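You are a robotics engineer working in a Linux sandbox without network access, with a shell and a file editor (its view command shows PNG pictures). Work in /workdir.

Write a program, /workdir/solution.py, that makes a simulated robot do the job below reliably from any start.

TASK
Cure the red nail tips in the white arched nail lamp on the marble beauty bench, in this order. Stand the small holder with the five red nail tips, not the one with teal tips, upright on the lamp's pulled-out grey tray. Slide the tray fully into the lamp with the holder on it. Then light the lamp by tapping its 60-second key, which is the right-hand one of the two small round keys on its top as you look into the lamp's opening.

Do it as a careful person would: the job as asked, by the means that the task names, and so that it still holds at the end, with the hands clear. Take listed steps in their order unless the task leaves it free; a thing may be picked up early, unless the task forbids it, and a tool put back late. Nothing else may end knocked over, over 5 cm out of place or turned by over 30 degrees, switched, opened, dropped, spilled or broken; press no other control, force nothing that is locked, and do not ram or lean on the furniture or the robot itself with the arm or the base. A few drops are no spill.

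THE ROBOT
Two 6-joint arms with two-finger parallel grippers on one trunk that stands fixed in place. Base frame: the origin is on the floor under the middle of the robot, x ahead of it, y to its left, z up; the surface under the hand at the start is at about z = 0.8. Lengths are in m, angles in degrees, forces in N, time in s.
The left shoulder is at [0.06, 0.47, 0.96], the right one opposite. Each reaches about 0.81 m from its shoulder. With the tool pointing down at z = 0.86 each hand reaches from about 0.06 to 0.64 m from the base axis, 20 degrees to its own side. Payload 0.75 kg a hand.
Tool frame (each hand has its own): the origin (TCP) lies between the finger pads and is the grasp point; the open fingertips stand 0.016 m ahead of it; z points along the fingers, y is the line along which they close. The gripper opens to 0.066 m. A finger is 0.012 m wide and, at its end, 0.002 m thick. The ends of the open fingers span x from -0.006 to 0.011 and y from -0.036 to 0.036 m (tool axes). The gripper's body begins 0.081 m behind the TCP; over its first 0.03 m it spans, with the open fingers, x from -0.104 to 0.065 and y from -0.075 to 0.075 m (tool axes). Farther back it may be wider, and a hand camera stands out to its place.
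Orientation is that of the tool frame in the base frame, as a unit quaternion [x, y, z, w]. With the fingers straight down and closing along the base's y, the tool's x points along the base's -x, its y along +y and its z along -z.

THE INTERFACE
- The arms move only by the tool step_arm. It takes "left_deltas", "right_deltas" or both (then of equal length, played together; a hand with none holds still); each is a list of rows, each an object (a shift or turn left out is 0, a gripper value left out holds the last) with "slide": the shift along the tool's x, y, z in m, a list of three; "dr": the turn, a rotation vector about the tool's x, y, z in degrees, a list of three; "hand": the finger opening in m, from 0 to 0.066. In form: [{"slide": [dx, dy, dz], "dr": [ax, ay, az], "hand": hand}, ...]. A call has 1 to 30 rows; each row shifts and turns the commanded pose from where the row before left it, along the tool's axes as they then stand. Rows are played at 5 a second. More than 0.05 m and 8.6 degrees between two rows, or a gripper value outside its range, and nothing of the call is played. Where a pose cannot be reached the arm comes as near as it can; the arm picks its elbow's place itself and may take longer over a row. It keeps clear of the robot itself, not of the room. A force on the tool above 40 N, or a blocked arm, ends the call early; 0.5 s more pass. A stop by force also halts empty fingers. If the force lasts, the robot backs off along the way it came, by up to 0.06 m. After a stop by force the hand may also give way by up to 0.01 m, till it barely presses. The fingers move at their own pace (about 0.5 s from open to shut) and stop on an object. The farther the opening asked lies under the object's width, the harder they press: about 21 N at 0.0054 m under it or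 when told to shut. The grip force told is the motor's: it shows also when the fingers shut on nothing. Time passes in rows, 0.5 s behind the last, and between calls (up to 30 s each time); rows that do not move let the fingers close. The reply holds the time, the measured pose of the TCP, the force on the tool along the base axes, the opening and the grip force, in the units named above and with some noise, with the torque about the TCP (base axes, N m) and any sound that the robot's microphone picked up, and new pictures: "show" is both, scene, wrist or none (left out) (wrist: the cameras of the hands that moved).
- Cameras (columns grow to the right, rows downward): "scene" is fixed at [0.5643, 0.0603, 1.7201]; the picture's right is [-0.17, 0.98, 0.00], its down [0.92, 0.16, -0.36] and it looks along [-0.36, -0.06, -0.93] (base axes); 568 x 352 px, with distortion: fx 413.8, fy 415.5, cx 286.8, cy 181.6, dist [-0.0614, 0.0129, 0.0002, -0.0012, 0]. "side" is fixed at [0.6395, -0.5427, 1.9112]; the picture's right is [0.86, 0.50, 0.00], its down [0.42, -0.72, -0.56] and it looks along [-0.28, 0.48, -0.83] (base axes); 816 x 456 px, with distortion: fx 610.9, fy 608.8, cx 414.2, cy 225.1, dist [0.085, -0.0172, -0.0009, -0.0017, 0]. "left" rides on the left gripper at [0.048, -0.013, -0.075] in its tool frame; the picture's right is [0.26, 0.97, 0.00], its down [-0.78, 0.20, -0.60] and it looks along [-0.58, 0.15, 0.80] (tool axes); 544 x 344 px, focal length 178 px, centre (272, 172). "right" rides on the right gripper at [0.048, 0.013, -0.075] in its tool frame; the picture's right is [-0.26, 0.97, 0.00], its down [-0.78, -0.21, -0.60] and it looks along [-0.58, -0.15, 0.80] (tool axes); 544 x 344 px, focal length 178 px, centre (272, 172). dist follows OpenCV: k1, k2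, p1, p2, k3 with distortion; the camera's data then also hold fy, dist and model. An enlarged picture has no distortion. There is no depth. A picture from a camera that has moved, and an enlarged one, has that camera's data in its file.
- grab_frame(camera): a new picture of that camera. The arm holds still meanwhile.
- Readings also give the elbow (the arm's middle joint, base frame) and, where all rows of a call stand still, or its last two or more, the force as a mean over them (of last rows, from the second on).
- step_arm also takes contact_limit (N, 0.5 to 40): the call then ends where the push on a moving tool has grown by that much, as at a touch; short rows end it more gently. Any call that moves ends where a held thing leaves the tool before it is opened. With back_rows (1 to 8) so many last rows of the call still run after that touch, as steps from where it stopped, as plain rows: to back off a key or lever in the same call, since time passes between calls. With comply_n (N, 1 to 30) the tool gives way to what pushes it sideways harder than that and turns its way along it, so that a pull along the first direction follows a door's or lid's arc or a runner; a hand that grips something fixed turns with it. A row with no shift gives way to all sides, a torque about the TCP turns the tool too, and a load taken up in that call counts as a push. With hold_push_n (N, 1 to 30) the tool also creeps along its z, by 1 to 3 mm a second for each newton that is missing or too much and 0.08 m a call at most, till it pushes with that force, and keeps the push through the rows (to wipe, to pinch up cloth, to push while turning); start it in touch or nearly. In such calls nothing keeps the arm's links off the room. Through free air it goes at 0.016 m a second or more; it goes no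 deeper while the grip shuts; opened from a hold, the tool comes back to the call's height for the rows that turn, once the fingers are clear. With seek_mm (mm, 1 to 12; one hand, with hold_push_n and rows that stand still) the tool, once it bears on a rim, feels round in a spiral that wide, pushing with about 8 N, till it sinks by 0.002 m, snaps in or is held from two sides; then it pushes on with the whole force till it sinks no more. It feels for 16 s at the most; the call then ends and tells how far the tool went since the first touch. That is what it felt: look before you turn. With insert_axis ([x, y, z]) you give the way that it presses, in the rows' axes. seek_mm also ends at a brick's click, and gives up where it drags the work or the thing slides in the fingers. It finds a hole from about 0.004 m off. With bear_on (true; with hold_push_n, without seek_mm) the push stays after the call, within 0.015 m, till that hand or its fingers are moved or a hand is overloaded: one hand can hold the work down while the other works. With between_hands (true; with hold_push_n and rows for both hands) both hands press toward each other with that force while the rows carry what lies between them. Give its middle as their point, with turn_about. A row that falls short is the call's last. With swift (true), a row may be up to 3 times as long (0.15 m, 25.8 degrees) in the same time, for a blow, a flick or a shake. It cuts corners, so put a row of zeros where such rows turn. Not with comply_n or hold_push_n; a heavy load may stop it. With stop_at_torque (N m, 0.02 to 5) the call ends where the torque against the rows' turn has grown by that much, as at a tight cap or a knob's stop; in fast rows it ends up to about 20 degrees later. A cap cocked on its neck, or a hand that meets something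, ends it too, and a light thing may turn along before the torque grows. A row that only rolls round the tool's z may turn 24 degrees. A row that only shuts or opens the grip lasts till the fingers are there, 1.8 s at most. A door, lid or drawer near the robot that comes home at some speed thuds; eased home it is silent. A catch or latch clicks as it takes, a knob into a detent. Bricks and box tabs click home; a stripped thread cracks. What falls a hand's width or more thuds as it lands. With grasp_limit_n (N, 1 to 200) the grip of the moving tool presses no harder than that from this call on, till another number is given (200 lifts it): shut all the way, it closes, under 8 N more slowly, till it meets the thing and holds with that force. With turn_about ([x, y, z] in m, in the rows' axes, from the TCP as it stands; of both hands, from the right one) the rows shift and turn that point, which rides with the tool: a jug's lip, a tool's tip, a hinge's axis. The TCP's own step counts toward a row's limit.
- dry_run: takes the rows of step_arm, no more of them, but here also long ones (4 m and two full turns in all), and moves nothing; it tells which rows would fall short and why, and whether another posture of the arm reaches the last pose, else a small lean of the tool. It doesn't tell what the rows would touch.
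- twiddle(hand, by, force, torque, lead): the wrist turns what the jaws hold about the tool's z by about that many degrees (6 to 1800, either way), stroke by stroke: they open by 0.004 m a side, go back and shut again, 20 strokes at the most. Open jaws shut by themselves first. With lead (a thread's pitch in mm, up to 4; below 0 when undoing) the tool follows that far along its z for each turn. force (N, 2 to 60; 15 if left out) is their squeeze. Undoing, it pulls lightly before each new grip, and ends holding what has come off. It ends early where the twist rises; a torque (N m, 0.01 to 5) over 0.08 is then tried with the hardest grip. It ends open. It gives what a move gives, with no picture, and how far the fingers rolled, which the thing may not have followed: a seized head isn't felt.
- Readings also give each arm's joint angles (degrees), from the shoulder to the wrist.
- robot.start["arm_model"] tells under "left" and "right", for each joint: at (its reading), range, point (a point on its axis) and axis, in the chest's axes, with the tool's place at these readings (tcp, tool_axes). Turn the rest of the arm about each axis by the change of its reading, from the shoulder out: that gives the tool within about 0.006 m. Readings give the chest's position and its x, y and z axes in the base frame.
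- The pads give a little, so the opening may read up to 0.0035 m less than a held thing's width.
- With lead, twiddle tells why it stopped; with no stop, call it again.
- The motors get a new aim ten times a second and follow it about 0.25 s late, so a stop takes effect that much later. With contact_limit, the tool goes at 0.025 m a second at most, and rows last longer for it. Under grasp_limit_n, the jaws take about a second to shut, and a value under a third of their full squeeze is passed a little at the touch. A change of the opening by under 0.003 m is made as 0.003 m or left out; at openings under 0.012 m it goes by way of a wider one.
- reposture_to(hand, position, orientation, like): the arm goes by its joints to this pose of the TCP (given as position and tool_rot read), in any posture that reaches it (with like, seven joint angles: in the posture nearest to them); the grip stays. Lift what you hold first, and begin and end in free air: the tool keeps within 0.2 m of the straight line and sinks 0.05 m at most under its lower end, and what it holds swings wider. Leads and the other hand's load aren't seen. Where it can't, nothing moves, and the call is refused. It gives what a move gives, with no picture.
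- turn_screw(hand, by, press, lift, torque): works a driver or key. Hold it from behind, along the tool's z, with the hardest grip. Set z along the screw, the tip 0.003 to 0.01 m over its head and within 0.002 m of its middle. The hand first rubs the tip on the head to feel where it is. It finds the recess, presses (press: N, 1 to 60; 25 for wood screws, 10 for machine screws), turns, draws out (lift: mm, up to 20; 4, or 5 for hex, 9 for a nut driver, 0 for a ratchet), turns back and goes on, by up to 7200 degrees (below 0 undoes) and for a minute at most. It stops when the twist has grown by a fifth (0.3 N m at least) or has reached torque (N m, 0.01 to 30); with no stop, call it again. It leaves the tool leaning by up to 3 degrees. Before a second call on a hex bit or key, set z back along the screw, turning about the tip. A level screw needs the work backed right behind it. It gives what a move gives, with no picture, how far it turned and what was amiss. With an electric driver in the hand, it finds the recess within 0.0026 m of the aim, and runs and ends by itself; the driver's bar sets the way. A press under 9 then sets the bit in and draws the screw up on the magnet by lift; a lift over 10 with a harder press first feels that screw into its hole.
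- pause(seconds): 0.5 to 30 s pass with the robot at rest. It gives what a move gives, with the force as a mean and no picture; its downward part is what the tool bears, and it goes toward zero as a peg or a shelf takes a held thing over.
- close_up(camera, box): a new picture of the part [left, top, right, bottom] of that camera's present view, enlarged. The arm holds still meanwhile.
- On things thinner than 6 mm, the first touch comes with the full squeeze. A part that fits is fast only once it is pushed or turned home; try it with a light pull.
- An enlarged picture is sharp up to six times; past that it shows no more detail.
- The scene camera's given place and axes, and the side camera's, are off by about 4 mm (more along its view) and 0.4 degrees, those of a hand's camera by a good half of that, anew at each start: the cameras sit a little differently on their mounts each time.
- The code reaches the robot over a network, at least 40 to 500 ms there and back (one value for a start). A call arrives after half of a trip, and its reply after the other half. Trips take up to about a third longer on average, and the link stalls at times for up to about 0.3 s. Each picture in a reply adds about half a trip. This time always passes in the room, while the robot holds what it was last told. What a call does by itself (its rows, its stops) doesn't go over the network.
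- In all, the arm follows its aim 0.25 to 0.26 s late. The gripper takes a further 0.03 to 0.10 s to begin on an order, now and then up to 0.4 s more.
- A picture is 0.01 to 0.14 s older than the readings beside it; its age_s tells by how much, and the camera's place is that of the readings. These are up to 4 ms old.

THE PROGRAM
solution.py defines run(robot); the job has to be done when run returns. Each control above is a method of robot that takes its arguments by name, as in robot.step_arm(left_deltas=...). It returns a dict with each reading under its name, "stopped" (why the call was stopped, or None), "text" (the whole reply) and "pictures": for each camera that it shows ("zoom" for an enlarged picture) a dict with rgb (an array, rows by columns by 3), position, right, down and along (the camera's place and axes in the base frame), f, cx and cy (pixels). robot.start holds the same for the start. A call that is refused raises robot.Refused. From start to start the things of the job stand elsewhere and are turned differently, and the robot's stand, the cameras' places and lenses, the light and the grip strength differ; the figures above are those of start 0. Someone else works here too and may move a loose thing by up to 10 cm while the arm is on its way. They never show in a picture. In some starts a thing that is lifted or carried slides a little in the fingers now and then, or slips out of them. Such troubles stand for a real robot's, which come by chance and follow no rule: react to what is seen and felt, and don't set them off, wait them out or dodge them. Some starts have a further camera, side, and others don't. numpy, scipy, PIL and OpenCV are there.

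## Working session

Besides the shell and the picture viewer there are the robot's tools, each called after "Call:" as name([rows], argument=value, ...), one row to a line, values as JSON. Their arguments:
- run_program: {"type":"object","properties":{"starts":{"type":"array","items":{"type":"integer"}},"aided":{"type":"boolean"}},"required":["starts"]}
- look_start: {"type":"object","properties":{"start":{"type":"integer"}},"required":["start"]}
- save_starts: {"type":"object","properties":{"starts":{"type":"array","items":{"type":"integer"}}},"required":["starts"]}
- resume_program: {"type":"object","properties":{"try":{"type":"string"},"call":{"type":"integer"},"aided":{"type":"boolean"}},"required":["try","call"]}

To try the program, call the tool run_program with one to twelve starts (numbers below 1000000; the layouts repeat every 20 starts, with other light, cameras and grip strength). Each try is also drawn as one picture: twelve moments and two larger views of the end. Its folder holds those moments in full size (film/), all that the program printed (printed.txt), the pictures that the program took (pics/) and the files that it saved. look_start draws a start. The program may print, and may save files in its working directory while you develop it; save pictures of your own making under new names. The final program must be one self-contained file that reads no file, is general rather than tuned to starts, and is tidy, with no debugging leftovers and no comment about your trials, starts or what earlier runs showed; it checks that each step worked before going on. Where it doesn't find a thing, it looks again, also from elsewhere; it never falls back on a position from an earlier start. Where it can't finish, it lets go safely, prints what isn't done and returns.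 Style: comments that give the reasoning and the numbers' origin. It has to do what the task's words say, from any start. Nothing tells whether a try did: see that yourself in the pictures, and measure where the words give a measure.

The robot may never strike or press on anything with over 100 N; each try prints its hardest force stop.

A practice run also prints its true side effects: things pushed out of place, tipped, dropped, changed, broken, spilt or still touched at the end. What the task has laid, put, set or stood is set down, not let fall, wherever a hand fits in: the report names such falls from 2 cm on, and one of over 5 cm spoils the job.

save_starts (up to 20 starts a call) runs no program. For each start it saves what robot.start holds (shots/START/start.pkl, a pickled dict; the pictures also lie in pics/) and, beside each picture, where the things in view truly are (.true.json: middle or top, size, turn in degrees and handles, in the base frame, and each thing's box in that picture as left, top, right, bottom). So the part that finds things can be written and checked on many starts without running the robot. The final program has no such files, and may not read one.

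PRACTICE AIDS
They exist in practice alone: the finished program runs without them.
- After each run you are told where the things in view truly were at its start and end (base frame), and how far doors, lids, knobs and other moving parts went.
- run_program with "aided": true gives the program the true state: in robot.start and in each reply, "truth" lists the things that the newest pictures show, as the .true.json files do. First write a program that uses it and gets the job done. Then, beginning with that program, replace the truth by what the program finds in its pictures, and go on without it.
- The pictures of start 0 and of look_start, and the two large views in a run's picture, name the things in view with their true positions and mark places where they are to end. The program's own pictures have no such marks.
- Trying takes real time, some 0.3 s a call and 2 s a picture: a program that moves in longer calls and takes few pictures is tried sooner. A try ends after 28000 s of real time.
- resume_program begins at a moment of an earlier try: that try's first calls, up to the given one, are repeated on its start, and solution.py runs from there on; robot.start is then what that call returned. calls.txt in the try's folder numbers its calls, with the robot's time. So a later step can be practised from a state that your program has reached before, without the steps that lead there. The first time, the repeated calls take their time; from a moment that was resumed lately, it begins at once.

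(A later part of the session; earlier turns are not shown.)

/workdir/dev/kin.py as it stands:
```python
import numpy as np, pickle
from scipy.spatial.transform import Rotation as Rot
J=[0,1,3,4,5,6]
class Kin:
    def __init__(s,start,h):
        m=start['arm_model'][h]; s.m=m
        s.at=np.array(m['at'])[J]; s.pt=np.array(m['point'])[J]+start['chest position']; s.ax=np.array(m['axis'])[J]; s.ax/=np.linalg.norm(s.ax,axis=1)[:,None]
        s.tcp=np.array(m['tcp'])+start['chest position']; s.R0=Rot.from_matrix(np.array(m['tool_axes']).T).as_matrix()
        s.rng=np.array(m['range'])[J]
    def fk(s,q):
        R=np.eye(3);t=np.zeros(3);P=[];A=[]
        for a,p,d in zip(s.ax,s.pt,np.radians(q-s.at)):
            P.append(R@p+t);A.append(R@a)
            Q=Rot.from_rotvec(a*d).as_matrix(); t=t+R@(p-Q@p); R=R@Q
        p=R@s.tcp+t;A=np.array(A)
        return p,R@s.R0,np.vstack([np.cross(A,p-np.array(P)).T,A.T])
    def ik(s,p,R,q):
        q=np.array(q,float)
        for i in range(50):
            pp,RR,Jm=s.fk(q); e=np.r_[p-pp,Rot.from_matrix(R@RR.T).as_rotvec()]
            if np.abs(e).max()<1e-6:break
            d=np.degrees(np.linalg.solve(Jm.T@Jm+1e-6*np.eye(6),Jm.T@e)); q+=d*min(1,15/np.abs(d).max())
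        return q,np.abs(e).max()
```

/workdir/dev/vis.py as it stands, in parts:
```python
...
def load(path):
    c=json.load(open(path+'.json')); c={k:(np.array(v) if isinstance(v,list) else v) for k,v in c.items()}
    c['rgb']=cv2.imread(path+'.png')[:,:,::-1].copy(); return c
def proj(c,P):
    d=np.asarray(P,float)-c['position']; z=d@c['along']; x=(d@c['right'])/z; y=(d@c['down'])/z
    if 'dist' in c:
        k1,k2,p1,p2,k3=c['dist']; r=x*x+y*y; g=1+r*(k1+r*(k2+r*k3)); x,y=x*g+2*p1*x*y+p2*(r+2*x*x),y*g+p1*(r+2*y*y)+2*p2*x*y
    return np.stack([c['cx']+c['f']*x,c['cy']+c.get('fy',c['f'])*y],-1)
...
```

```bash
cd /workdir; cat runs/003_start0/printed.txt | head; cat > dev/t3.py <<'E'
import sys; sys.path.insert(0,'dev')
from kin import *
np.set_printoptions(precision=2,suppress=True,linewidth=200,floatmode='fixed',sign=' ')
L=pickle.load(open(sys.argv[1]+'/log.pkl','rb')); st=L[0][4]
K={h:Kin(st,h) for h in('left','right')}; last={h:np.array(st[h+'_joint angles'])[J] for h in K}
for tag,h,p,R,r in L[1:int(sys.argv[2])]:
    q=np.array(r[h+'_joint angles'])[J]; qc,_=K[h].ik(p,R,q)
    print(tag,h[0],'dq',np.round(q-last[h],1).tolist(),'cmd-q',qc-q,'dp',np.round((r[h+'_position']-p)*1000,1).tolist(),'F',r[h+'_ft_force']); last[h]=q
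E
python3 dev/t3.py runs/003_start0 52
```

```text
park l dq [-23.5, -32.1, 36.3, 0.2, -4.7, -23.3] cmd-q [ 0.13 -0.56  0.30 -0.17  0.20 -0.01] dp [2.7, -1.7, -0.9] F [8.5, -7.8, 5.2]
park r dq [-23.7, -36.7, 41.5, 0.4, -5.6, -23.6] cmd-q [-0.03 -0.85  0.69 -0.38  0.19 -0.07] dp [3.0, 4.2, -0.1] F [9.1, 9.1, 6.6]
look l dq [26.6, 59.4, -59.8, -0.1, 0.0, 26.4] cmd-q [ 0.12  0.41  0.06 -0.06 -0.14  0.18] dp [0.9, 0.8, 3.4] F [-11.0, 24.1, -8.8]
look l dq [0.1, -0.1, 14.7, 0.0, -14.8, 0.1] cmd-q [ 0.02  0.62  0.48 -0.06 -0.58  0.07] dp [0.6, -0.0, 8.3] F [2.3, -3.2, 6.8]
look l dq [1.5, -5.6, 17.8, -0.2, -10.2, 41.5] cmd-q [ 0.06 -1.51  0.06  0.15 -0.06  0.09] dp [0.5, 1.8, -12.0] F [11.1, -18.7, -1.4]
look l dq [1.3, 3.6, -9.5, 0.0, 4.1, -78.3] cmd-q [ 0.20  0.50 -0.18  0.12  0.03 -0.15] dp [1.9, 1.1, 3.3] F [-9.2, 19.6, -2.2]
look l dq [-0.4, 0.2, -7.4, -13.8, 2.1, 40.9] cmd-q [-0.24 -0.59  0.41  0.07 -0.50  0.23] dp [-1.8, -0.8, -4.0] F [-6.5, 13.8, -5.3]
look l dq [10.3, -4.3, 17.1, -17.6, -10.5, 19.4] cmd-q [ 0.04 -1.69  0.36  0.02 -0.33  0.18] dp [0.7, 0.6, -13.0] F [5.2, -20.4, -1.1]
look l dq [-25.8, 6.1, -17.2, 45.4, -1.0, 49.0] cmd-q [-0.07  0.32  0.61  0.08 -0.65  0.48] dp [-0.2, -0.8, 5.9] F [-0.9, -0.6, 3.8]
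look l dq [0.0, 0.3, 0.1, 0.2, 0.1, -89.0] cmd-q [-0.07  0.05  0.45 -0.12 -0.66 -0.51] dp [-0.7, -0.4, 3.0] F [-10.4, 9.3, -0.8]
look l dq [-0.1, 0.0, 0.0, -0.2, -0.1, -90.0] cmd-q [ 0.04  0.05  0.46  0.00 -0.56 -0.47] dp [0.0, -0.2, 2.3] F [2.8, -3.0, 4.5]
look l dq [7.4, -5.1, 3.0, -18.3, -0.3, 56.9] cmd-q [ 0.09 -2.06  0.28 -0.11 -0.49  0.04] dp [0.9, 1.0, -18.9] F [5.6, -7.6, -4.9]
look l dq [-9.8, -0.4, 7.2, 1.6, -34.9, -9.0] cmd-q [ 0.10  0.53  0.28 -0.44 -0.39  0.22] dp [0.0, -0.1, 6.7] F [2.0, -2.7, 6.1]
look l dq [15.5, 6.1, -12.0, 2.5, 51.2, 58.5] cmd-q [ 0.12 -0.28  1.38  0.34 -1.08  0.17] dp [2.8, -0.6, 4.0] F [-9.1, 20.0, -2.5]
small l dq [0.0, 0.0, 0.3, 0.0, -0.4, 0.0] cmd-q [ 0.12 -0.14  1.60  0.34 -1.34  0.17] dp [3.0, -0.7, 6.8] F [2.6, -4.1, 6.1]
small l dq [0.0, 0.1, 0.4, 0.0, -0.7, 0.0] cmd-q [ 0.12 -0.08  1.71  0.34 -1.29  0.17] dp [3.4, -1.2, 7.9] F [1.7, -2.9, 5.5]
small l dq [0.0, 0.0, 1.0, 0.0, -0.8, 0.1] cmd-q [ 0.12  0.08  1.19  0.34 -1.14  0.07] dp [2.5, -0.5, 6.9] F [3.1, -2.6, 5.9]
small l dq [0.0, 0.1, 0.4, 0.0, -0.6, 0.0] cmd-q [ 0.12  0.15  1.26  0.34 -1.18  0.07] dp [2.8, -0.9, 8.1] F [1.8, -3.0, 5.5]
small l dq [0.1, 0.2, 0.4, 0.0, -0.7, 0.0] cmd-q [ 0.02  0.13  1.32  0.34 -1.12  0.07] dp [2.7, -0.7, 7.4] F [1.4, -1.9, 6.5]
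small l dq [0.0, 0.2, 0.2, 0.0, -0.4, 0.0] cmd-q [ 0.02  0.12  1.55  0.34 -1.35  0.07] dp [2.7, -1.0, 8.8] F [2.6, -2.4, 6.2]
small l dq [0.0, 0.0, 0.0, 0.0, 0.1, 0.0] cmd-q [ 0.02 -0.07  1.12  0.34 -0.82  0.07] dp [2.6, -0.8, 4.6] F [-5.9, 12.1, -0.7]
small l dq [0.0, 0.0, 0.0, 0.0, 0.4, 0.0] cmd-q [ 0.02 -0.25  0.66  0.34 -0.58  0.07] dp [1.9, 0.5, 0.6] F [-6.5, 13.3, -2.3]
small l dq [0.0, 0.1, -0.6, 0.0, 0.8, 0.0] cmd-q [ 0.02 -0.52  0.79  0.34 -0.74  0.07] dp [1.9, 0.0, -0.4] F [-8.2, 15.9, -4.5]
small l dq [0.0, 0.0, -0.5, 0.0, 0.6, 0.0] cmd-q [ 0.02 -0.68  0.81  0.34 -0.69  0.07] dp [1.6, 0.3, -2.1] F [-5.7, 11.0, -3.6]
small l dq [0.0, 0.0, -0.1, 0.0, 0.5, 0.0] cmd-q [ 0.02 -0.84  0.40  0.34 -0.54  0.07] dp [1.3, 1.5, -5.4] F [-6.1, 12.7, -4.5]
small l dq [0.0, 0.0, -0.6, 0.0, 0.6, 0.0] cmd-q [ 0.02 -0.98  0.48  0.34 -0.48  0.07] dp [0.9, 1.0, -6.4] F [-5.5, 11.9, -5.7]
small l dq [-0.2, 0.0, -0.9, 0.0, 0.5, -0.1] cmd-q [-0.16 -0.52  0.58  0.34 -0.62 -0.22] dp [-0.8, -0.1, -2.7] F [-8.0, 15.0, -4.3]
small l dq [-0.3, 0.1, -0.8, 0.0, 0.3, -0.3] cmd-q [-0.24 -0.16  0.54  0.34 -0.56 -0.30] dp [-1.1, -0.5, 1.4] F [-11.6, 18.7, -4.6]
small l dq [-0.3, 0.2, -0.9, 0.0, 0.4, -0.4] cmd-q [-0.32  0.12  0.59  0.34 -0.58 -0.28] dp [-1.3, -0.9, 3.5] F [-11.0, 20.4, -4.4]
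small l dq [-0.5, 0.3, -0.5, 0.2, 0.1, -0.5] cmd-q [-0.20  0.31  0.20  0.14 -0.29 -0.16] dp [-0.9, -0.3, 3.2] F [-8.9, 13.2, -1.0]
small l dq [-0.4, 0.5, -0.7, 0.0, 0.3, -0.3] cmd-q [-0.18  0.32 -0.01  0.14 -0.19 -0.23] dp [-1.7, -0.4, 2.4] F [-12.2, 20.8, -4.0]
small l dq [-0.3, 0.5, -1.0, 0.0, 0.5, -0.4] cmd-q [-0.25  0.34  0.06  0.14 -0.27 -0.20] dp [-1.7, -0.6, 3.5] F [-11.8, 19.9, -2.3]
small l dq [0.0, 0.0, 0.1, 0.0, 0.0, 0.0] cmd-q [ 0.12 -0.18  0.89  0.14 -0.69  0.17] dp [2.3, 0.1, 2.6] F [5.4, -6.8, 4.5]
small l dq [0.3, 0.0, 0.5, 0.0, -0.1, 0.3] cmd-q [ 0.20 -0.69  1.30  0.14 -0.99  0.24] dp [2.4, -0.4, 0.5] F [5.6, -9.3, 5.0]
small l dq [0.4, 0.0, 0.9, 0.0, -0.4, 0.4] cmd-q [ 0.18 -1.18  1.29  0.14 -0.98  0.22] dp [2.6, 0.1, -4.0] F [8.5, -13.5, 3.6]
small l dq [0.4, -0.1, 1.1, 0.0, -0.5, 0.3] cmd-q [ 0.16 -1.56  1.04  0.14 -0.86  0.30] dp [1.9, 0.8, -9.4] F [12.0, -19.0, 2.7]
small l dq [0.3, 0.0, 0.8, 0.0, -0.3, 0.4] cmd-q [ 0.24 -2.02  1.08  0.14 -0.92  0.28] dp [2.1, 1.4, -13.2] F [12.0, -22.2, 1.4]
small l dq [0.4, -0.1, 0.5, 0.0, -0.2, 0.3] cmd-q [ 0.22 -2.38  1.38  0.14 -1.08  0.37] dp [2.7, 1.1, -14.8] F [13.3, -24.6, 0.5]
small l dq [0.0, -1.0, 1.7, 0.0, -0.8, 0.1] cmd-q [ 0.02 -2.24  1.21  0.14 -0.94  0.07] dp [0.7, 0.3, -14.4] F [12.1, -24.4, 0.5]
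small l dq [-0.1, -0.8, 1.3, 0.1, -0.5, 0.0] cmd-q [-0.08 -2.29  1.40  0.04 -1.09 -0.13] dp [-0.3, -0.6, -13.7] F [11.4, -22.5, 0.9]
small l dq [-0.1, -0.9, 1.6, 0.0, -0.6, -0.2] cmd-q [-0.18 -2.21  1.24  0.04 -1.11 -0.14] dp [-1.1, -0.3, -13.3] F [11.0, -22.7, 0.6]
small l dq [-0.2, -1.0, 1.7, 0.0, -0.9, -0.2] cmd-q [-0.19 -2.01  0.95  0.04 -0.81 -0.15] dp [-1.3, -0.4, -13.4] F [9.7, -22.1, -0.1]
small l dq [-0.2, -0.5, 1.0, 0.0, -0.4, -0.2] cmd-q [-0.20 -2.30  1.32  0.04 -0.99 -0.16] dp [-1.0, -1.0, -13.8] F [10.7, -22.5, 0.1]
small l dq [-0.3, -0.9, 1.6, 0.0, -0.7, -0.2] cmd-q [-0.11 -2.18  1.06  0.04 -0.85 -0.17] dp [-0.9, -0.6, -13.4] F [12.1, -21.2, -0.9]
small l dq [0.0, -0.1, -0.6, 0.0, 0.1, 0.0] cmd-q [ 0.10 -1.30  0.32  0.04 -0.39  0.04] dp [0.4, 1.6, -10.2] F [-3.2, 6.4, -7.3]
small l dq [0.1, 0.0, -1.4, 0.0, 0.7, 0.0] cmd-q [ 0.21 -0.51  0.35  0.04 -0.51  0.25] dp [1.6, 1.4, -3.1] F [-5.4, 12.0, -5.0]
small l dq [0.2, 0.0, -1.1, 0.0, 0.4, 0.2] cmd-q [ 0.22  0.29  0.04  0.04 -0.31  0.26] dp [1.6, 1.7, 2.5] F [-8.6, 17.5, -3.4]
small l dq [0.3, 0.7, -1.5, 0.0, 0.7, 0.2] cmd-q [ 0.12  0.41  0.10  0.04 -0.39  0.27] dp [1.5, 1.4, 4.3] F [-8.9, 20.1, -3.8]
small l dq [0.1, 0.9, -1.6, 0.0, 0.6, 0.2] cmd-q [ 0.22  0.36  0.21  0.04 -0.34  0.27] dp [1.7, 1.3, 3.7] F [-10.0, 19.9, -3.6]
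small l dq [0.2, 1.1, -1.8, 0.0, 0.8, 0.1] cmd-q [ 0.22  0.12  0.48  0.04 -0.48  0.37] dp [2.4, 1.0, 3.8] F [-9.7, 20.4, -3.2]
park l dq [-26.3, -59.5, 45.0, 0.3, 14.7, -26.2] cmd-q [-0.07 -0.86  0.40 -0.27  0.40 -0.01] dp [3.2, -3.2, -1.9] F [8.7, -6.6, 4.6]
```

```bash
cd /workdir; cat > dev/t4.py <<'E'
import sys; sys.path.insert(0,'dev')
from vis import *
L=pickle.load(open(sys.argv[1]+'/log.pkl','rb')); st=L[0][4]
def pts(st):
    P=[]
    for t in st['truth']:
        if t['name']=='nail tip stand':
            a=np.radians(t['yaw']); P+=[[t['centre'][0]+k*0.018*np.cos(a),t['centre'][1]+k*0.018*np.sin(a),0.824] for k in range(-2,3)]
        if t['name']=='nail lamp':
            o=np.array(t['centre'])-[0.567,-0.01,0.851]
            P+=list(o+np.array([[0.53,-0.028,0.904],[0.53,0.008,0.904],[0.58,-0.01,0.903],[0.345,-0.01,0.814],[0.3625,0.064,0.818],[0.3625,-0.084,0.818]]))
    return np.array(P)
P=pts(st); ims=[]
for tag,h,p,R,r in L[1:]:
    if tag!='look':continue
    c=r['pictures'][h]; im=c['rgb'][:,:,::-1].copy()
    for u in proj(c,P): cv2.circle(im,tuple(np.round(u).astype(int).tolist()),2,(0,255,0),-1)
    ims.append(im)
ims=ims[:12]
cv2.imwrite('dev/a.png',np.vstack([np.hstack(ims[i:i+3]) for i in range(0,12,3)]))
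E
python3 dev/t4.py runs/003_start0
```

```text
(no output)
```

View /workdir/dev/a.png

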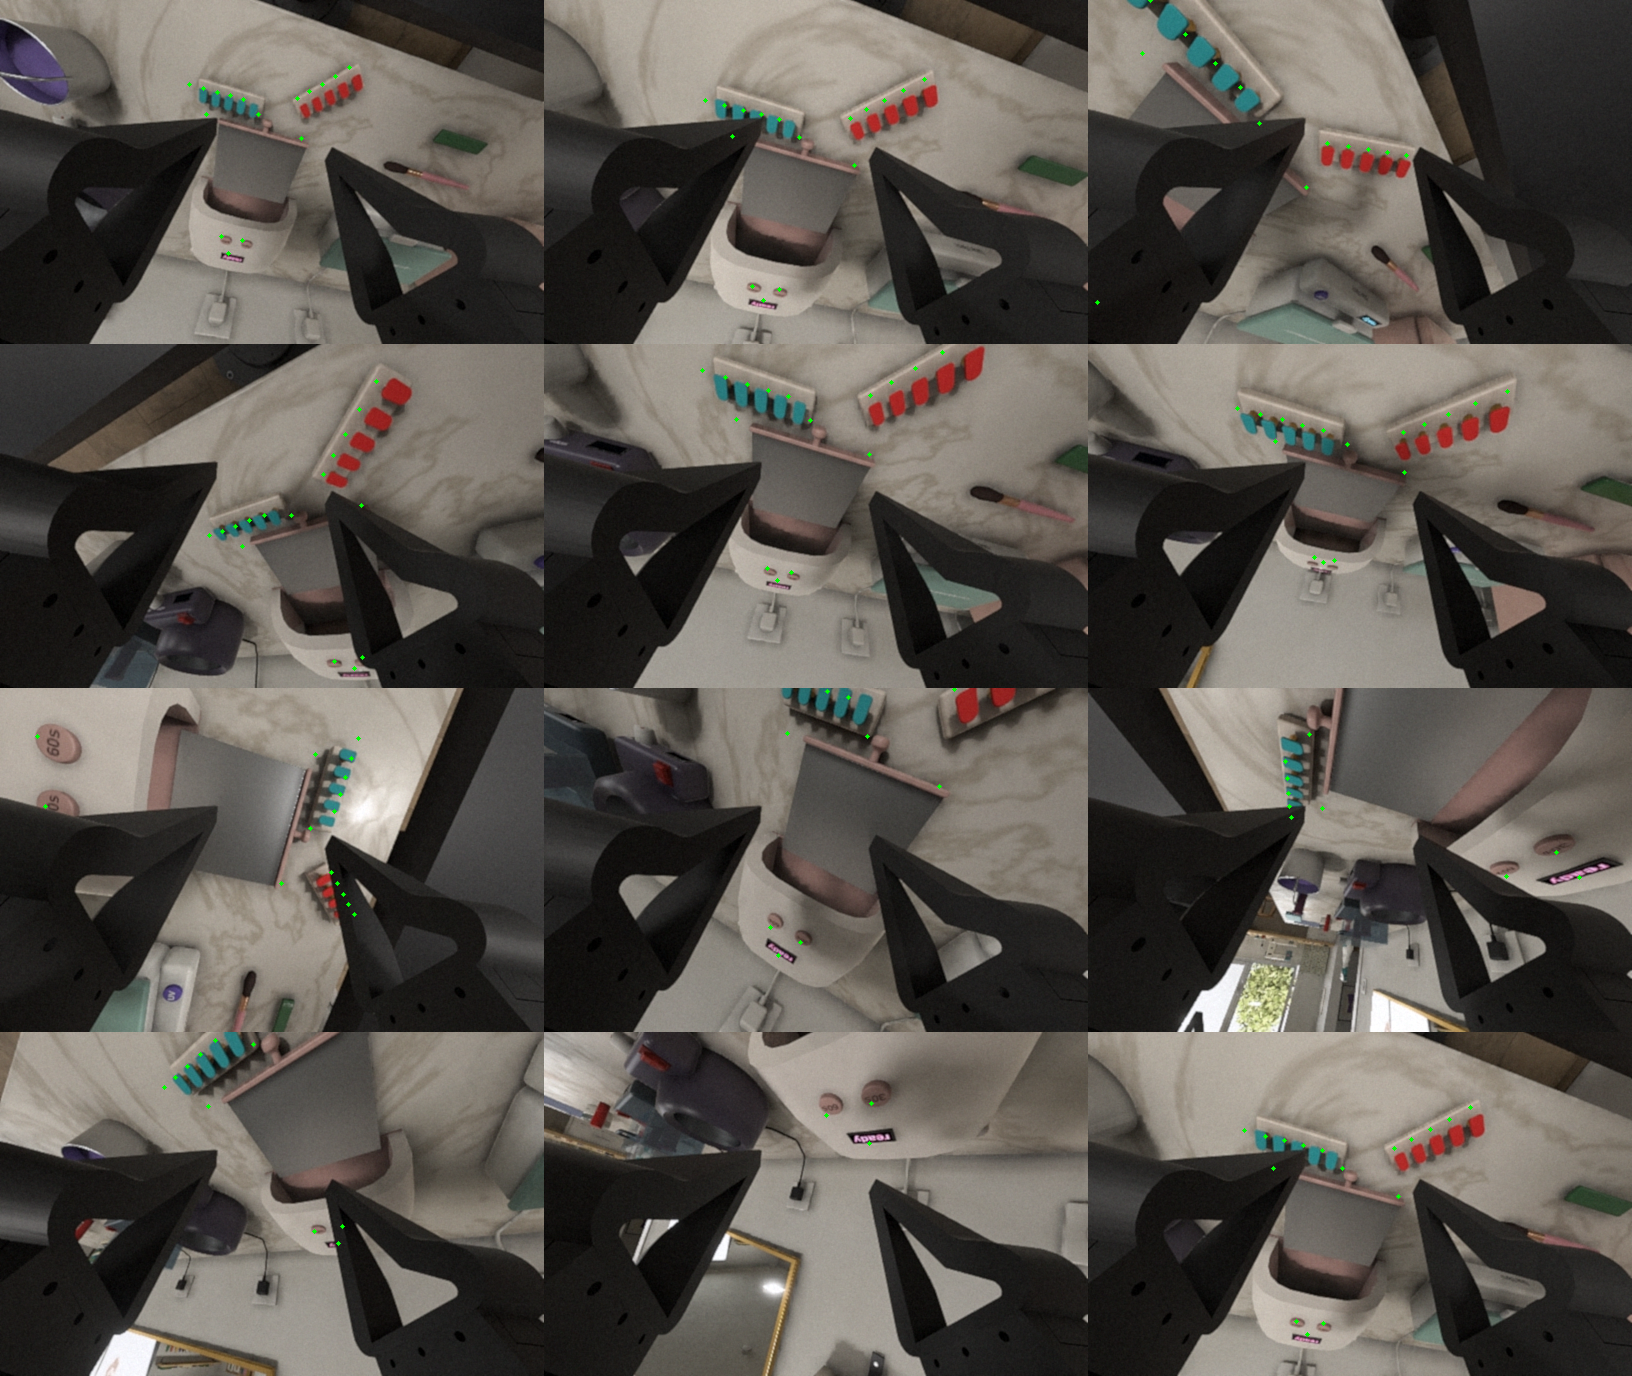

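```bash
cd /workdir; cat > dev/t5.py <<'E'
import sys; sys.path.insert(0,'dev')
from vis import *
def chroma(rgb):
    im=cv2.GaussianBlur(rgb.astype(np.float32),(0,0),0.8); L=np.log(im+10)
    v=im.mean(2); bright=v>np.percentile(v,60)
    rg=L[...,0]-L[...,1]; gb=L[...,1]-L[...,2]
    return rg-np.median(rg[bright]),gb-np.median(gb[bright])
ims=[]
L=pickle.load(open('runs/003_start0/log.pkl','rb')); looks=[r['pictures'][h] for t,h,p,R,r in L if t=='look']
L=pickle.load(open('runs/003_start2/log.pkl','rb')); looks2=[r['pictures'][h] for t,h,p,R,r in L if t=='look']
for c in [looks[1],looks[6],looks2[16],looks2[22]]+[pickle.load(open(f'shots/{s}/start.pkl','rb'))['pictures']['scene'] for s in(16,)]:
    rg,gb=chroma(c['rgb']); g=lambda a:cv2.cvtColor(np.clip(128+a*500,0,255).astype(np.uint8),cv2.COLOR_GRAY2BGR)
    ims.append(np.hstack([c['rgb'][:,:,::-1],g(rg),g(rg-0.7*gb)]))
    ims[-1]=cv2.resize(ims[-1],(1500,316),interpolation=cv2.INTER_AREA)
cv2.imwrite('dev/a.png',np.vstack(ims))
E
python3 dev/t5.py
```

```text
(no output)
```

View /workdir/dev/a.png

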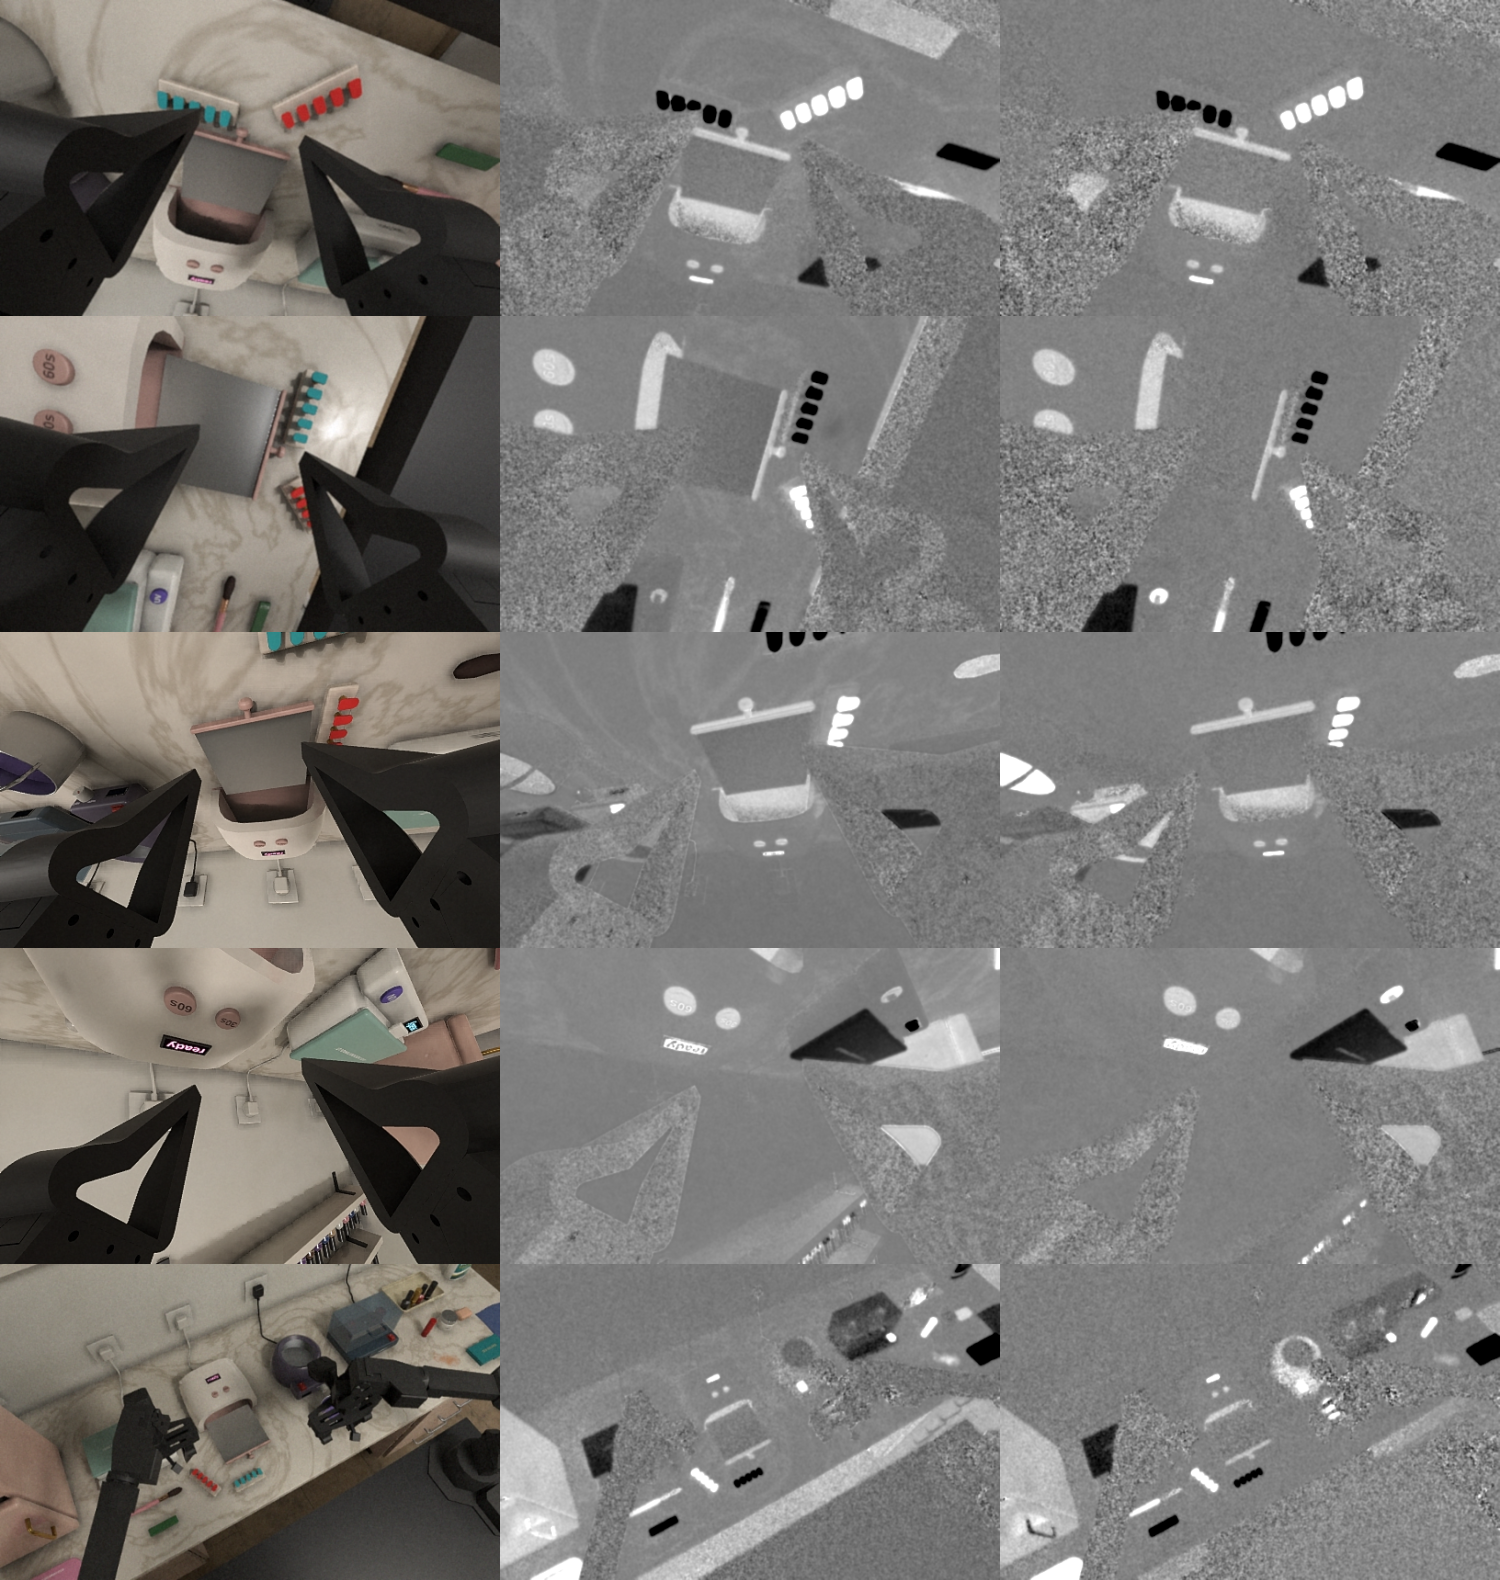

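```bash
cd /workdir; cat > dev/fit.py <<'E'
import numpy as np, cv2
from scipy.spatial.transform import Rotation as Rot
from scipy.optimize import least_squares
from scipy.ndimage import map_coordinates
from vis import proj
def ring(r,n=16):
    a=np.linspace(0,2*np.pi,n,endpoint=False); return r*np.c_[np.cos(a),np.sin(a)]
def prism(xy,z0,z1): return np.vstack([np.c_[xy,np.full(len(xy),z)] for z in(z0,z1)])
def box(x0,x1,y0,y1,z0,z1): return prism(np.array([[x0,y0],[x0,y1],[x1,y1],[x1,y0]]),z0,z1)
DIM=dict(tz0=0.022,tz1=0.024,ty=0.0,lx0=-0.170,lx1=-0.165,lw=0.074,lz0=0.005,lz1=0.018,kx0=-0.191,kx1=-0.181,kr=0.008,kz=0.014,bz0=0.099,bz1=0.104,dx=0.05,dz=0.104)
def holder(c,yaw,kind,D=DIM):
    a=np.linspace(0,np.pi,7)
    tip=np.vstack([np.c_[0.0054*np.cos(a),0.0046+0.0054*np.sin(a)],[[-0.006,-0.008],[-0.004,-0.01],[0.004,-0.01],[0.006,-0.008]]])
    R=Rot.from_euler('z',yaw,degrees=True)
    return [(kind,R.apply(prism(tip+[k*0.018,D['ty']],D['tz0'],D['tz1']))+[c[0],c[1],0.8]) for k in range(-2,3)]
def lamp(o,D=DIM,slid=0):
    P=[('pink',prism(ring(0.01)+[0,y],D['bz0'],D['bz1'])) for y in(-0.018,0.018)]
    P.append(('pink',box(D['lx0'],D['lx1'],-D['lw'],D['lw'],D['lz0'],D['lz1'])+[slid,0,0]))
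    k=np.vstack([prism(ring(D['kr']),D['kx0']+0.0035,D['kx1']-0.003),prism(ring(D['kr']*0.55),D['kx0'],D['kx1'])])[:,[2,0,1]]
    P.append(('pink',k+[slid,0,D['kz']]))
    P.append(('pink',prism(ring(0.0035),D['kx1'],D['lx0'])[:,[2,0,1]]+[slid,0,D['kz']]))
    P.append(('dark',box(D['dx']-0.01,D['dx']+0.01,-0.022,0.022,D['dz']-0.002,D['dz'])))
    return [(k,p+[o[0],o[1],0.8]) for k,p in P]
def classes(c):
    im=cv2.GaussianBlur(c['rgb'].astype(np.float32),(0,0),0.8); L=np.log(im+10); v=im.max(2)
    pk=L[...,0]-1.7*L[...,1]+0.7*L[...,2]
    white=np.percentile(v,80); pk-=np.median(pk[v>0.75*white])
    dark=v<0.27*white
    red=(pk>0.6)&~dark&(im[...,0]>1.5*im[...,2])
    teal=(pk<-0.4)&~dark
    pink=(pk>0.075)&~dark&~(cv2.dilate(red.astype(np.uint8),np.ones((7,7)))>0)
    hid=cv2.morphologyEx(dark.astype(np.uint8),cv2.MORPH_OPEN,np.ones((3,3)))
    n,lab,s,_=cv2.connectedComponentsWithStats(hid); big=np.zeros(n,bool); big[1:]=s[1:,4]>4000
    return dict(red=red,teal=teal,pink=pink,dark=(v<0.5*white)|(pk>0.3),hid=cv2.dilate(big[lab].astype(np.uint8),np.ones((5,5)))>0,pk=pk)
def sdf(m):
    m=m.astype(np.uint8); d=cv2.distanceTransform(1-m,cv2.DIST_L2,5)-cv2.distanceTransform(m,cv2.DIST_L2,5)
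    return cv2.GaussianBlur(d-0.5*np.sign(d),(0,0),0.8)
def outline(c,parts,M):
    H,W=M['hid'].shape; hulls=[]
    for k,P in parts:
        if ((P-c['position'])@c['along']).min()<0.02: continue
        u=proj(c,P).astype(np.float32); i=cv2.convexHull(u,returnPoints=False).ravel(); hulls.append((k,P[i],u[i]))
    S=[];K=[];I=[]
    for j,(k,P,u) in enumerate(hulls):
        s=np.r_[0,np.cumsum(np.linalg.norm(np.roll(u,-1,0)-u,axis=1))]; t=np.arange(0,s[-1],max(2,s[-1]/100)); Pc=np.vstack([P,P[:1]])
        Q=np.stack([np.interp(t,s,Pc[:,a]) for a in range(3)],1); q=proj(c,Q)
        ok=(q>3).all(1)&(q<[W-4,H-4]).all(1); Q,q=Q[ok],q[ok]
        ok=~M['hid'][q[:,1].astype(int),q[:,0].astype(int)]
        for j2,(k2,_,u2) in enumerate(hulls):
            if j2!=j: ok&=np.array([cv2.pointPolygonTest(u2,tuple(map(float,a)),True)<-1.5 for a in q],bool)
        S.append(Q[ok]);K+=[k]*int(ok.sum());I+=[j]*int(ok.sum())
    return np.vstack(S),np.array(K),np.array(I)
def moved(P,x,piv): return Rot.from_rotvec(x[3:6]).apply(P-piv)+piv+x[:3]
def render(c,parts,kind,shape):
    m=np.zeros(shape,np.uint8)
    for k,P in parts:
        if k==kind and ((P-c['position'])@c['along']).min()>0.02: cv2.fillConvexPoly(m,cv2.convexHull(np.round((proj(c,P)-0.5)*8).astype(np.int32)),1,shift=3)
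    return m.astype(np.float32)
def align(c,parts,piv,sig,x0=None,coarse=True):
    M=classes(c); kinds=sorted({k for k,_ in parts}); D={k:sdf(M[k]) for k in kinds}; x=np.zeros(6+len(kinds))
    if x0 is not None: x[:6]=x0
    if coarse:
        w=30; sc=0
        for k in kinds:
            if k=='dark':continue
            T=render(c,[(a,moved(P,x,piv)) for a,P in parts],k,M['hid'].shape); O=np.where(M['hid'],0,np.where(M[k],1,-0.3)).astype(np.float32)
            sc=sc+cv2.matchTemplate(np.pad(O,w),T,cv2.TM_CCORR)
        j,i=np.unravel_index(np.argmax(sc),sc.shape); sh=np.array([i-w,j-w])
        S,K,I=outline(c,[(a,moved(P,x,piv)) for a,P in parts],M); u=proj(c,S)+sh
        S0=Rot.from_rotvec(x[3:6]).inv().apply(S-piv-x[:3])+piv
        x[:6]=least_squares(lambda y:np.r_[(proj(c,moved(S0,y,piv))-u).ravel()/np.sqrt(len(S))/2,y/sig],x[:6],x_scale=sig).x
    for fs in(4,2,1,0.7):
        S,K,I=outline(c,[(a,moved(P,x,piv)) for a,P in parts],M); S=Rot.from_rotvec(x[3:6]).inv().apply(S-piv-x[:3])+piv
        def err(y):
            q=proj(c,moved(S,y,piv))-0.5; e=np.zeros(len(S))
            for n,k in enumerate(kinds): e[K==k]=map_coordinates(D[k],q[K==k].T[::-1],order=1,mode='nearest')-y[6+n]
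            return e
        def res(y):
            e=err(y); return np.r_[0.5*np.sign(e)*np.sqrt(np.log1p((e/fs)**2)),y[:6]/sig,y[6:]/0.7]
        o=least_squares(res,x,x_scale=np.r_[sig,np.ones(len(kinds))],max_nfev=15); x=o.x
    e=err(x); cov=np.linalg.inv(o.jac.T@o.jac)
    return dict(x=x,e=e,S=S,K=K,I=I,sd=np.sqrt(np.diag(cov)),M=M,D=D,kinds=kinds)
def truth_parts(truth,c,D=DIM,redxy=None):
    parts=[]
    for t in truth:
        if t['name']=='nail tip stand': parts+=holder(t['centre'],t['yaw'],'teal' if t['yaw']==-90 else 'red',D)
        if t['name']=='nail lamp': parts+=lamp(np.array(t['centre'][:2])-[0.037,0],D)
    return parts
E
cat > dev/t6.py <<'E'
import sys,pickle,time; sys.path.insert(0,'dev')
from fit import *
np.set_printoptions(precision=1,suppress=True,linewidth=200,floatmode='fixed',sign=' ')
OUT=[]
for run in sys.argv[1:]:
  L=pickle.load(open(run+'/log.pkl','rb')); st=L[0][4]; ims=[]
  for tag,h,p,R,r in L[1:]:
    if tag!='look':continue
    c=r['pictures'][h]; parts=truth_parts(st['truth'],c); piv=np.array(r[h+'_position']); t=time.time()
    f=align(c,parts,piv,np.array([0.01]*3+[0.08]*3)); x=f['x']; Rt=Rot.from_quat(r[h+'_tool_rot'])
    print(h[0],'dp',x[:3]*1000,'dr',np.degrees(x[3:6]),'tool',Rt.inv().apply(x[:3])*1000,np.degrees(Rt.inv().apply(x[3:6])),'n',len(f['e']),'in %.2f'%(np.abs(f['e'])<1).mean(),x[6:],'%.1f'%(time.time()-t))
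    OUT.append((run,h,r,x[:6],f['sd'][:6]))
    im=c['rgb'][:,:,::-1].copy()
    for u in proj(c,moved(f['S'],x,piv)): im[int(u[1]),int(u[0])]=(0,255,0)
    ims.append(im)
  cv2.imwrite('dev/a.png',np.vstack([np.hstack(ims[i:i+3]) for i in range(12,24,3)]))
pickle.dump(OUT,open('dev/fits.pkl','wb'))
E
python3 dev/t6.py runs/003_start0 runs/003_start2
```

```text
l dp [ 10.6   7.1   0.7] dr [ 3.2 -0.5 -0.6] tool [-10.6   7.1  -0.7] [-3.2 -0.5  0.6] n 392 in 0.75 [ 0.9  0.2  0.5  0.5] 0.2
l dp [ 8.6  7.9  0.6] dr [ 2.8 -0.7 -1.4] tool [-8.6  7.9 -0.6] [-2.8 -0.7  1.4] n 452 in 0.77 [ 1.0  0.7  0.5  0.7] 0.2
l dp [ 11.0   7.1   3.4] dr [ 2.5  2.6 -1.5] tool [-13.0  -1.5  -3.3] [-3.5  0.4  1.5] n 420 in 0.79 [ 0.0  0.0  0.5  0.4] 0.2
l dp [ 8.6  7.9  0.5] dr [ 2.5 -1.0 -2.1] tool [-1.6 11.6 -0.5] [-2.6  0.8  2.1] n 453 in 0.77 [ 1.2  0.6  0.5  0.7] 0.2
l dp [ 10.3   6.9   2.6] dr [ 2.6 -0.8 -0.6] tool [-10.6   7.0   0.2] [-2.4 -0.7  1.2] n 548 in 0.72 [ 0.9  0.7  0.5  0.5] 0.2
l dp [18.3  0.2 -2.8] dr [ 6.7 -2.4  3.9] tool [-14.5   0.1  11.5] [-7.8 -2.3 -0.1] n 454 in 0.48 [ 0.6  0.7  0.6  0.2] 0.2
l dp [ 0.6  1.1 -6.8] dr [ 4.4 -0.1 -1.2] tool [-3.4 -0.6  6.0] [-0.4 -4.4  1.2] n 392 in 0.81 [ 0.0  0.4 -0.3  0.9] 0.2
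l dp [ 5.0  3.6 -5.4] dr [ 3.6  0.5 -1.9] tool [-5.0  5.2  3.8] [-3.6  1.1  1.6] n 404 in 0.65 [ 0.9  0.1 -0.0 -0.3] 0.1
l dp [ 3.8 -0.3 -6.4] dr [ 4.0 -0.3 -1.3] tool [ 1.9  3.8  6.1] [ 0.1  4.0  1.3] n 417 in 0.71 [ 0.9  0.5  0.0  0.7] 0.1
l dp [ 7.5  1.9 -3.5] dr [ 4.2 -0.5  0.3] tool [-2.7  6.7  4.6] [-3.2  2.6  0.8] n 296 in 0.60 [ 0.1 -0.8 -0.0  0.4] 0.1
l dp [ 2.9 -2.5 -4.9] dr [ 3.6  1.1 -1.1] tool [ 0.8  0.3  6.2] [-0.5  3.3  2.1] n 148 in 0.99 [ 1.1  0.5  0.0  0.0] 0.1
l dp [ 8.8  7.6  0.9] dr [ 2.9 -0.7 -1.3] tool [-8.8  7.6 -0.8] [-2.9 -0.7  1.4] n 459 in 0.75 [ 1.0  0.7  0.5  0.7] 0.2
r dp [10.3 -1.0  0.6] dr [-4.4 -0.0 -0.0] tool [-10.3  -1.0  -0.6] [ 4.4 -0.1  0.0] n 393 in 0.78 [ 0.6  0.2  0.4  0.2] 0.1
r dp [ 8.5 -2.9  0.7] dr [-4.2 -0.2  0.6] tool [-8.5 -2.9 -0.7] [ 4.2 -0.2 -0.6] n 433 in 0.77 [ 0.8  0.5  0.4  0.9] 0.2
r dp [ 8.2 -3.9  2.9] dr [-3.8 -0.0  1.6] tool [-3.7 -8.3 -2.8] [ 3.0  2.4 -1.5] n 304 in 0.67 [ 0.0  0.3  0.5  0.7] 0.1
r dp [13.1 -3.0  3.7] dr [-4.5  3.3  1.2] tool [-12.0   6.2  -3.7] [ 5.6 -0.4 -1.2] n 393 in 0.88 [-0.0  0.2  0.3  0.6] 0.2
r dp [10.7 -3.4  3.5] dr [-3.6  0.1  0.4] tool [-11.3  -3.5  -0.6] [ 3.4  0.1 -1.3] n 418 in 0.65 [ 0.7  0.5  0.4  0.3] 0.2
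r dp [13.8 -1.6  7.6] dr [-3.5  0.7  0.4] tool [-15.7  -1.8   0.3] [ 2.9  0.7 -2.1] n 410 in 0.77 [ 0.4  1.0  0.6  0.4] 0.2
r dp [ 3.1 -2.9 -5.3] dr [-3.9  0.8  1.2] tool [-4.5  3.1  4.0] [ 1.2 -3.9 -0.9] n 414 in 0.78 [ 0.0  0.2  0.6  0.5] 0.1
r dp [ 5.5 -4.3 -4.9] dr [-3.1  0.7  2.1] tool [-5.5 -5.7  3.1] [ 3.1  1.4 -1.7] n 492 in 0.78 [ 0.3  0.5  0.0  0.6] 0.2
r dp [ 3.2 -0.6 -4.3] dr [-3.8  0.2  1.2] tool [ 2.0 -3.2  3.8] [-0.6  3.8 -1.0] n 411 in 0.90 [ 0.5  0.7  0.5  0.0] 0.1
r dp [ 6.4 -5.5 -2.5] dr [-3.0 -0.1  0.9] tool [ 0.2 -8.4  2.6] [ 1.8  2.0 -1.5] n 79 in 0.87 [ 0.0 -0.5  0.0  0.0] 0.1
r dp [ 3.5  0.9 -4.7] dr [-3.4  1.1  1.0] tool [ 1.2 -1.9  5.5] [ 0.5  3.2 -1.9] n 169 in 1.00 [ 0.3  0.5  0.0  0.0] 0.1
r dp [ 8.5 -3.0  1.0] dr [-4.2 -0.1  0.6] tool [-8.5 -2.9 -1.0] [ 4.2 -0.1 -0.6] n 446 in 0.78 [ 0.8  0.5  0.4  0.9] 0.2
l dp [  3.2   0.5 -10.9] dr [ 1.5  0.6 -1.6] tool [-3.2  0.5 10.9] [-1.5  0.6  1.6] n 369 in 0.87 [ 0.9 -0.1  0.4  0.6] 0.1
l dp [ 5.5  2.6 -9.4] dr [ 1.3  0.9 -1.3] tool [-5.4  2.7  9.4] [-1.3  0.9  1.3] n 379 in 0.84 [ 1.1  0.5  0.6  0.5] 0.2
l dp [ 5.6  3.4 -8.8] dr [ 2.5  1.6 -0.4] tool [-6.4 -1.2  8.8] [-3.0 -0.4  0.4] n 341 in 0.85 [-0.0 -0.3  0.6  0.4] 0.2
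l dp [ 6.6 -0.3 -8.1] dr [ 1.2  1.2 -1.1] tool [-5.2  4.0  8.2] [-0.1  1.7  1.1] n 408 in 0.75 [ 0.9  0.2  0.3  0.5] 0.2
l dp [  6.8   1.6 -11.9] dr [ 2.8  0.4 -0.9] tool [-3.6  1.6 13.2] [-2.5  0.4  1.6] n 461 in 0.83 [ 1.0 -0.2  0.6  0.5] 0.2
l dp [14.2  3.5 -7.7] dr [ 3.0  2.1  0.4] tool [-8.5  3.3 13.7] [-2.7  2.2  1.2] n 390 in 0.75 [ 0.4 -0.1  0.6  0.5] 0.2
l dp [-0.4  2.5 -5.6] dr [-0.0  0.9 -1.8] tool [-4.3  0.5  4.4] [-1.5  0.0  1.3] n 366 in 0.83 [-0.0  0.4  0.2  0.3] 0.1
l dp [ 5.8  0.2 -4.0] dr [ 0.2  1.7 -1.6] tool [-5.8  1.5  3.6] [-0.2  2.1  0.9] n 435 in 0.77 [ 0.8 -0.3  0.4 -0.3] 0.2
l dp [ 4.7 -4.0 -2.7] dr [-0.4  1.8 -1.9] tool [-2.9  4.7  4.0] [ 2.4 -0.4  1.2] n 268 in 0.81 [ 0.6  0.2  0.0  0.0] 0.1
l dp [ 8.5 -1.1 -1.6] dr [ 1.1  2.4 -1.1] tool [-5.9  5.2  3.7] [ 1.3  2.5  0.7] n 250 in 0.92 [ 0.5 -0.3  0.5  0.0] 0.1
l dp [10.7 -0.1 -1.3] dr [ 0.3  2.0 -0.7] tool [-4.4  7.5  6.3] [ 1.3  1.7 -0.4] n 143 in 0.99 [ 1.0  0.5  0.0  0.0] 0.1
l dp [ 5.6  2.3 -9.4] dr [ 1.3  0.9 -1.3] tool [-5.5  2.3  9.5] [-1.3  0.9  1.3] n 382 in 0.82 [ 1.1  0.5  0.5  0.5] 0.2
r dp [ 0.5  3.4 -3.2] dr [ 1.2 -0.5 -3.6] tool [-0.5  3.4  3.2] [-1.2 -0.6  3.6] n 336 in 0.85 [ 0.6 -0.1  0.2  0.3] 0.1
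r dp [ 1.3  1.8 -2.9] dr [ 2.3 -0.6 -3.3] tool [-1.2  1.7  2.9] [-2.3 -0.6  3.3] n 363 in 0.80 [ 0.7  0.1  0.4  0.4] 0.1
r dp [-0.3  4.3 -2.1] dr [ 2.4 -0.8 -3.2] tool [-2.5  3.5  1.9] [-1.4 -2.1  3.2] n 280 in 0.82 [ 0.0  0.1  0.5 -0.1] 0.1
r dp [ 3.6 -1.6 -2.5] dr [ 4.1  0.9 -2.1] tool [-3.8  1.1  2.6] [-2.5  3.3  2.1] n 471 in 0.79 [-0.0 -0.1  0.4  0.3] 0.2
r dp [-0.2  0.7  3.6] dr [ 3.0  0.6 -2.7] tool [-0.7  0.6 -3.6] [-2.2  0.6  3.3] n 318 in 0.88 [ 0.8 -0.0  0.6 -0.4] 0.1
r dp [ 3.7  0.1 -2.1] dr [ 4.6  1.0 -1.4] tool [-2.2  0.2  3.7] [-3.4  1.1  3.5] n 435 in 0.80 [ 0.5  0.2  0.3  0.4] 0.2
r dp [-4.4  2.8  0.5] dr [ 1.3 -0.3 -3.4] tool [ 2.8 -4.4  0.4] [-1.5  1.3  3.1] n 488 in 0.80 [-0.0  0.6 -0.4  0.4] 0.2
r dp [ 3.3  1.8  3.8] dr [ 1.4  2.0 -3.3] tool [-3.3  3.0 -2.9] [-1.3  0.7  3.8] n 373 in 0.86 [ 0.2 -0.4  0.3  0.0] 0.1
r dp [ 1.2  5.4  1.6] dr [ 0.9  0.8 -3.6] tool [-5.6 -1.2  0.4] [ 0.5 -0.9  3.7] n 507 in 0.71 [ 0.5  0.5  0.3  0.5] 0.2
r dp [-3.8  0.6 -4.7] dr [ 4.7 -1.6 -3.4] tool [ 3.6  3.1  3.8] [-1.1 -4.5  3.9] n 296 in 0.89 [ 0.0 -0.7  0.4  0.2] 0.1
r dp [ 1.1  2.5  4.6] dr [ 2.7  2.2 -2.5] tool [-5.0  1.0 -1.4] [-0.6 -0.3  4.2] n 167 in 1.00 [ 0.2  0.4  0.0  0.0] 0.1
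r dp [ 0.9  1.6 -2.5] dr [ 2.4 -0.6 -3.3] tool [-0.9  1.6  2.5] [-2.3 -0.6  3.4] n 359 in 0.79 [ 0.8  0.0  0.0  0.4] 0.1
```

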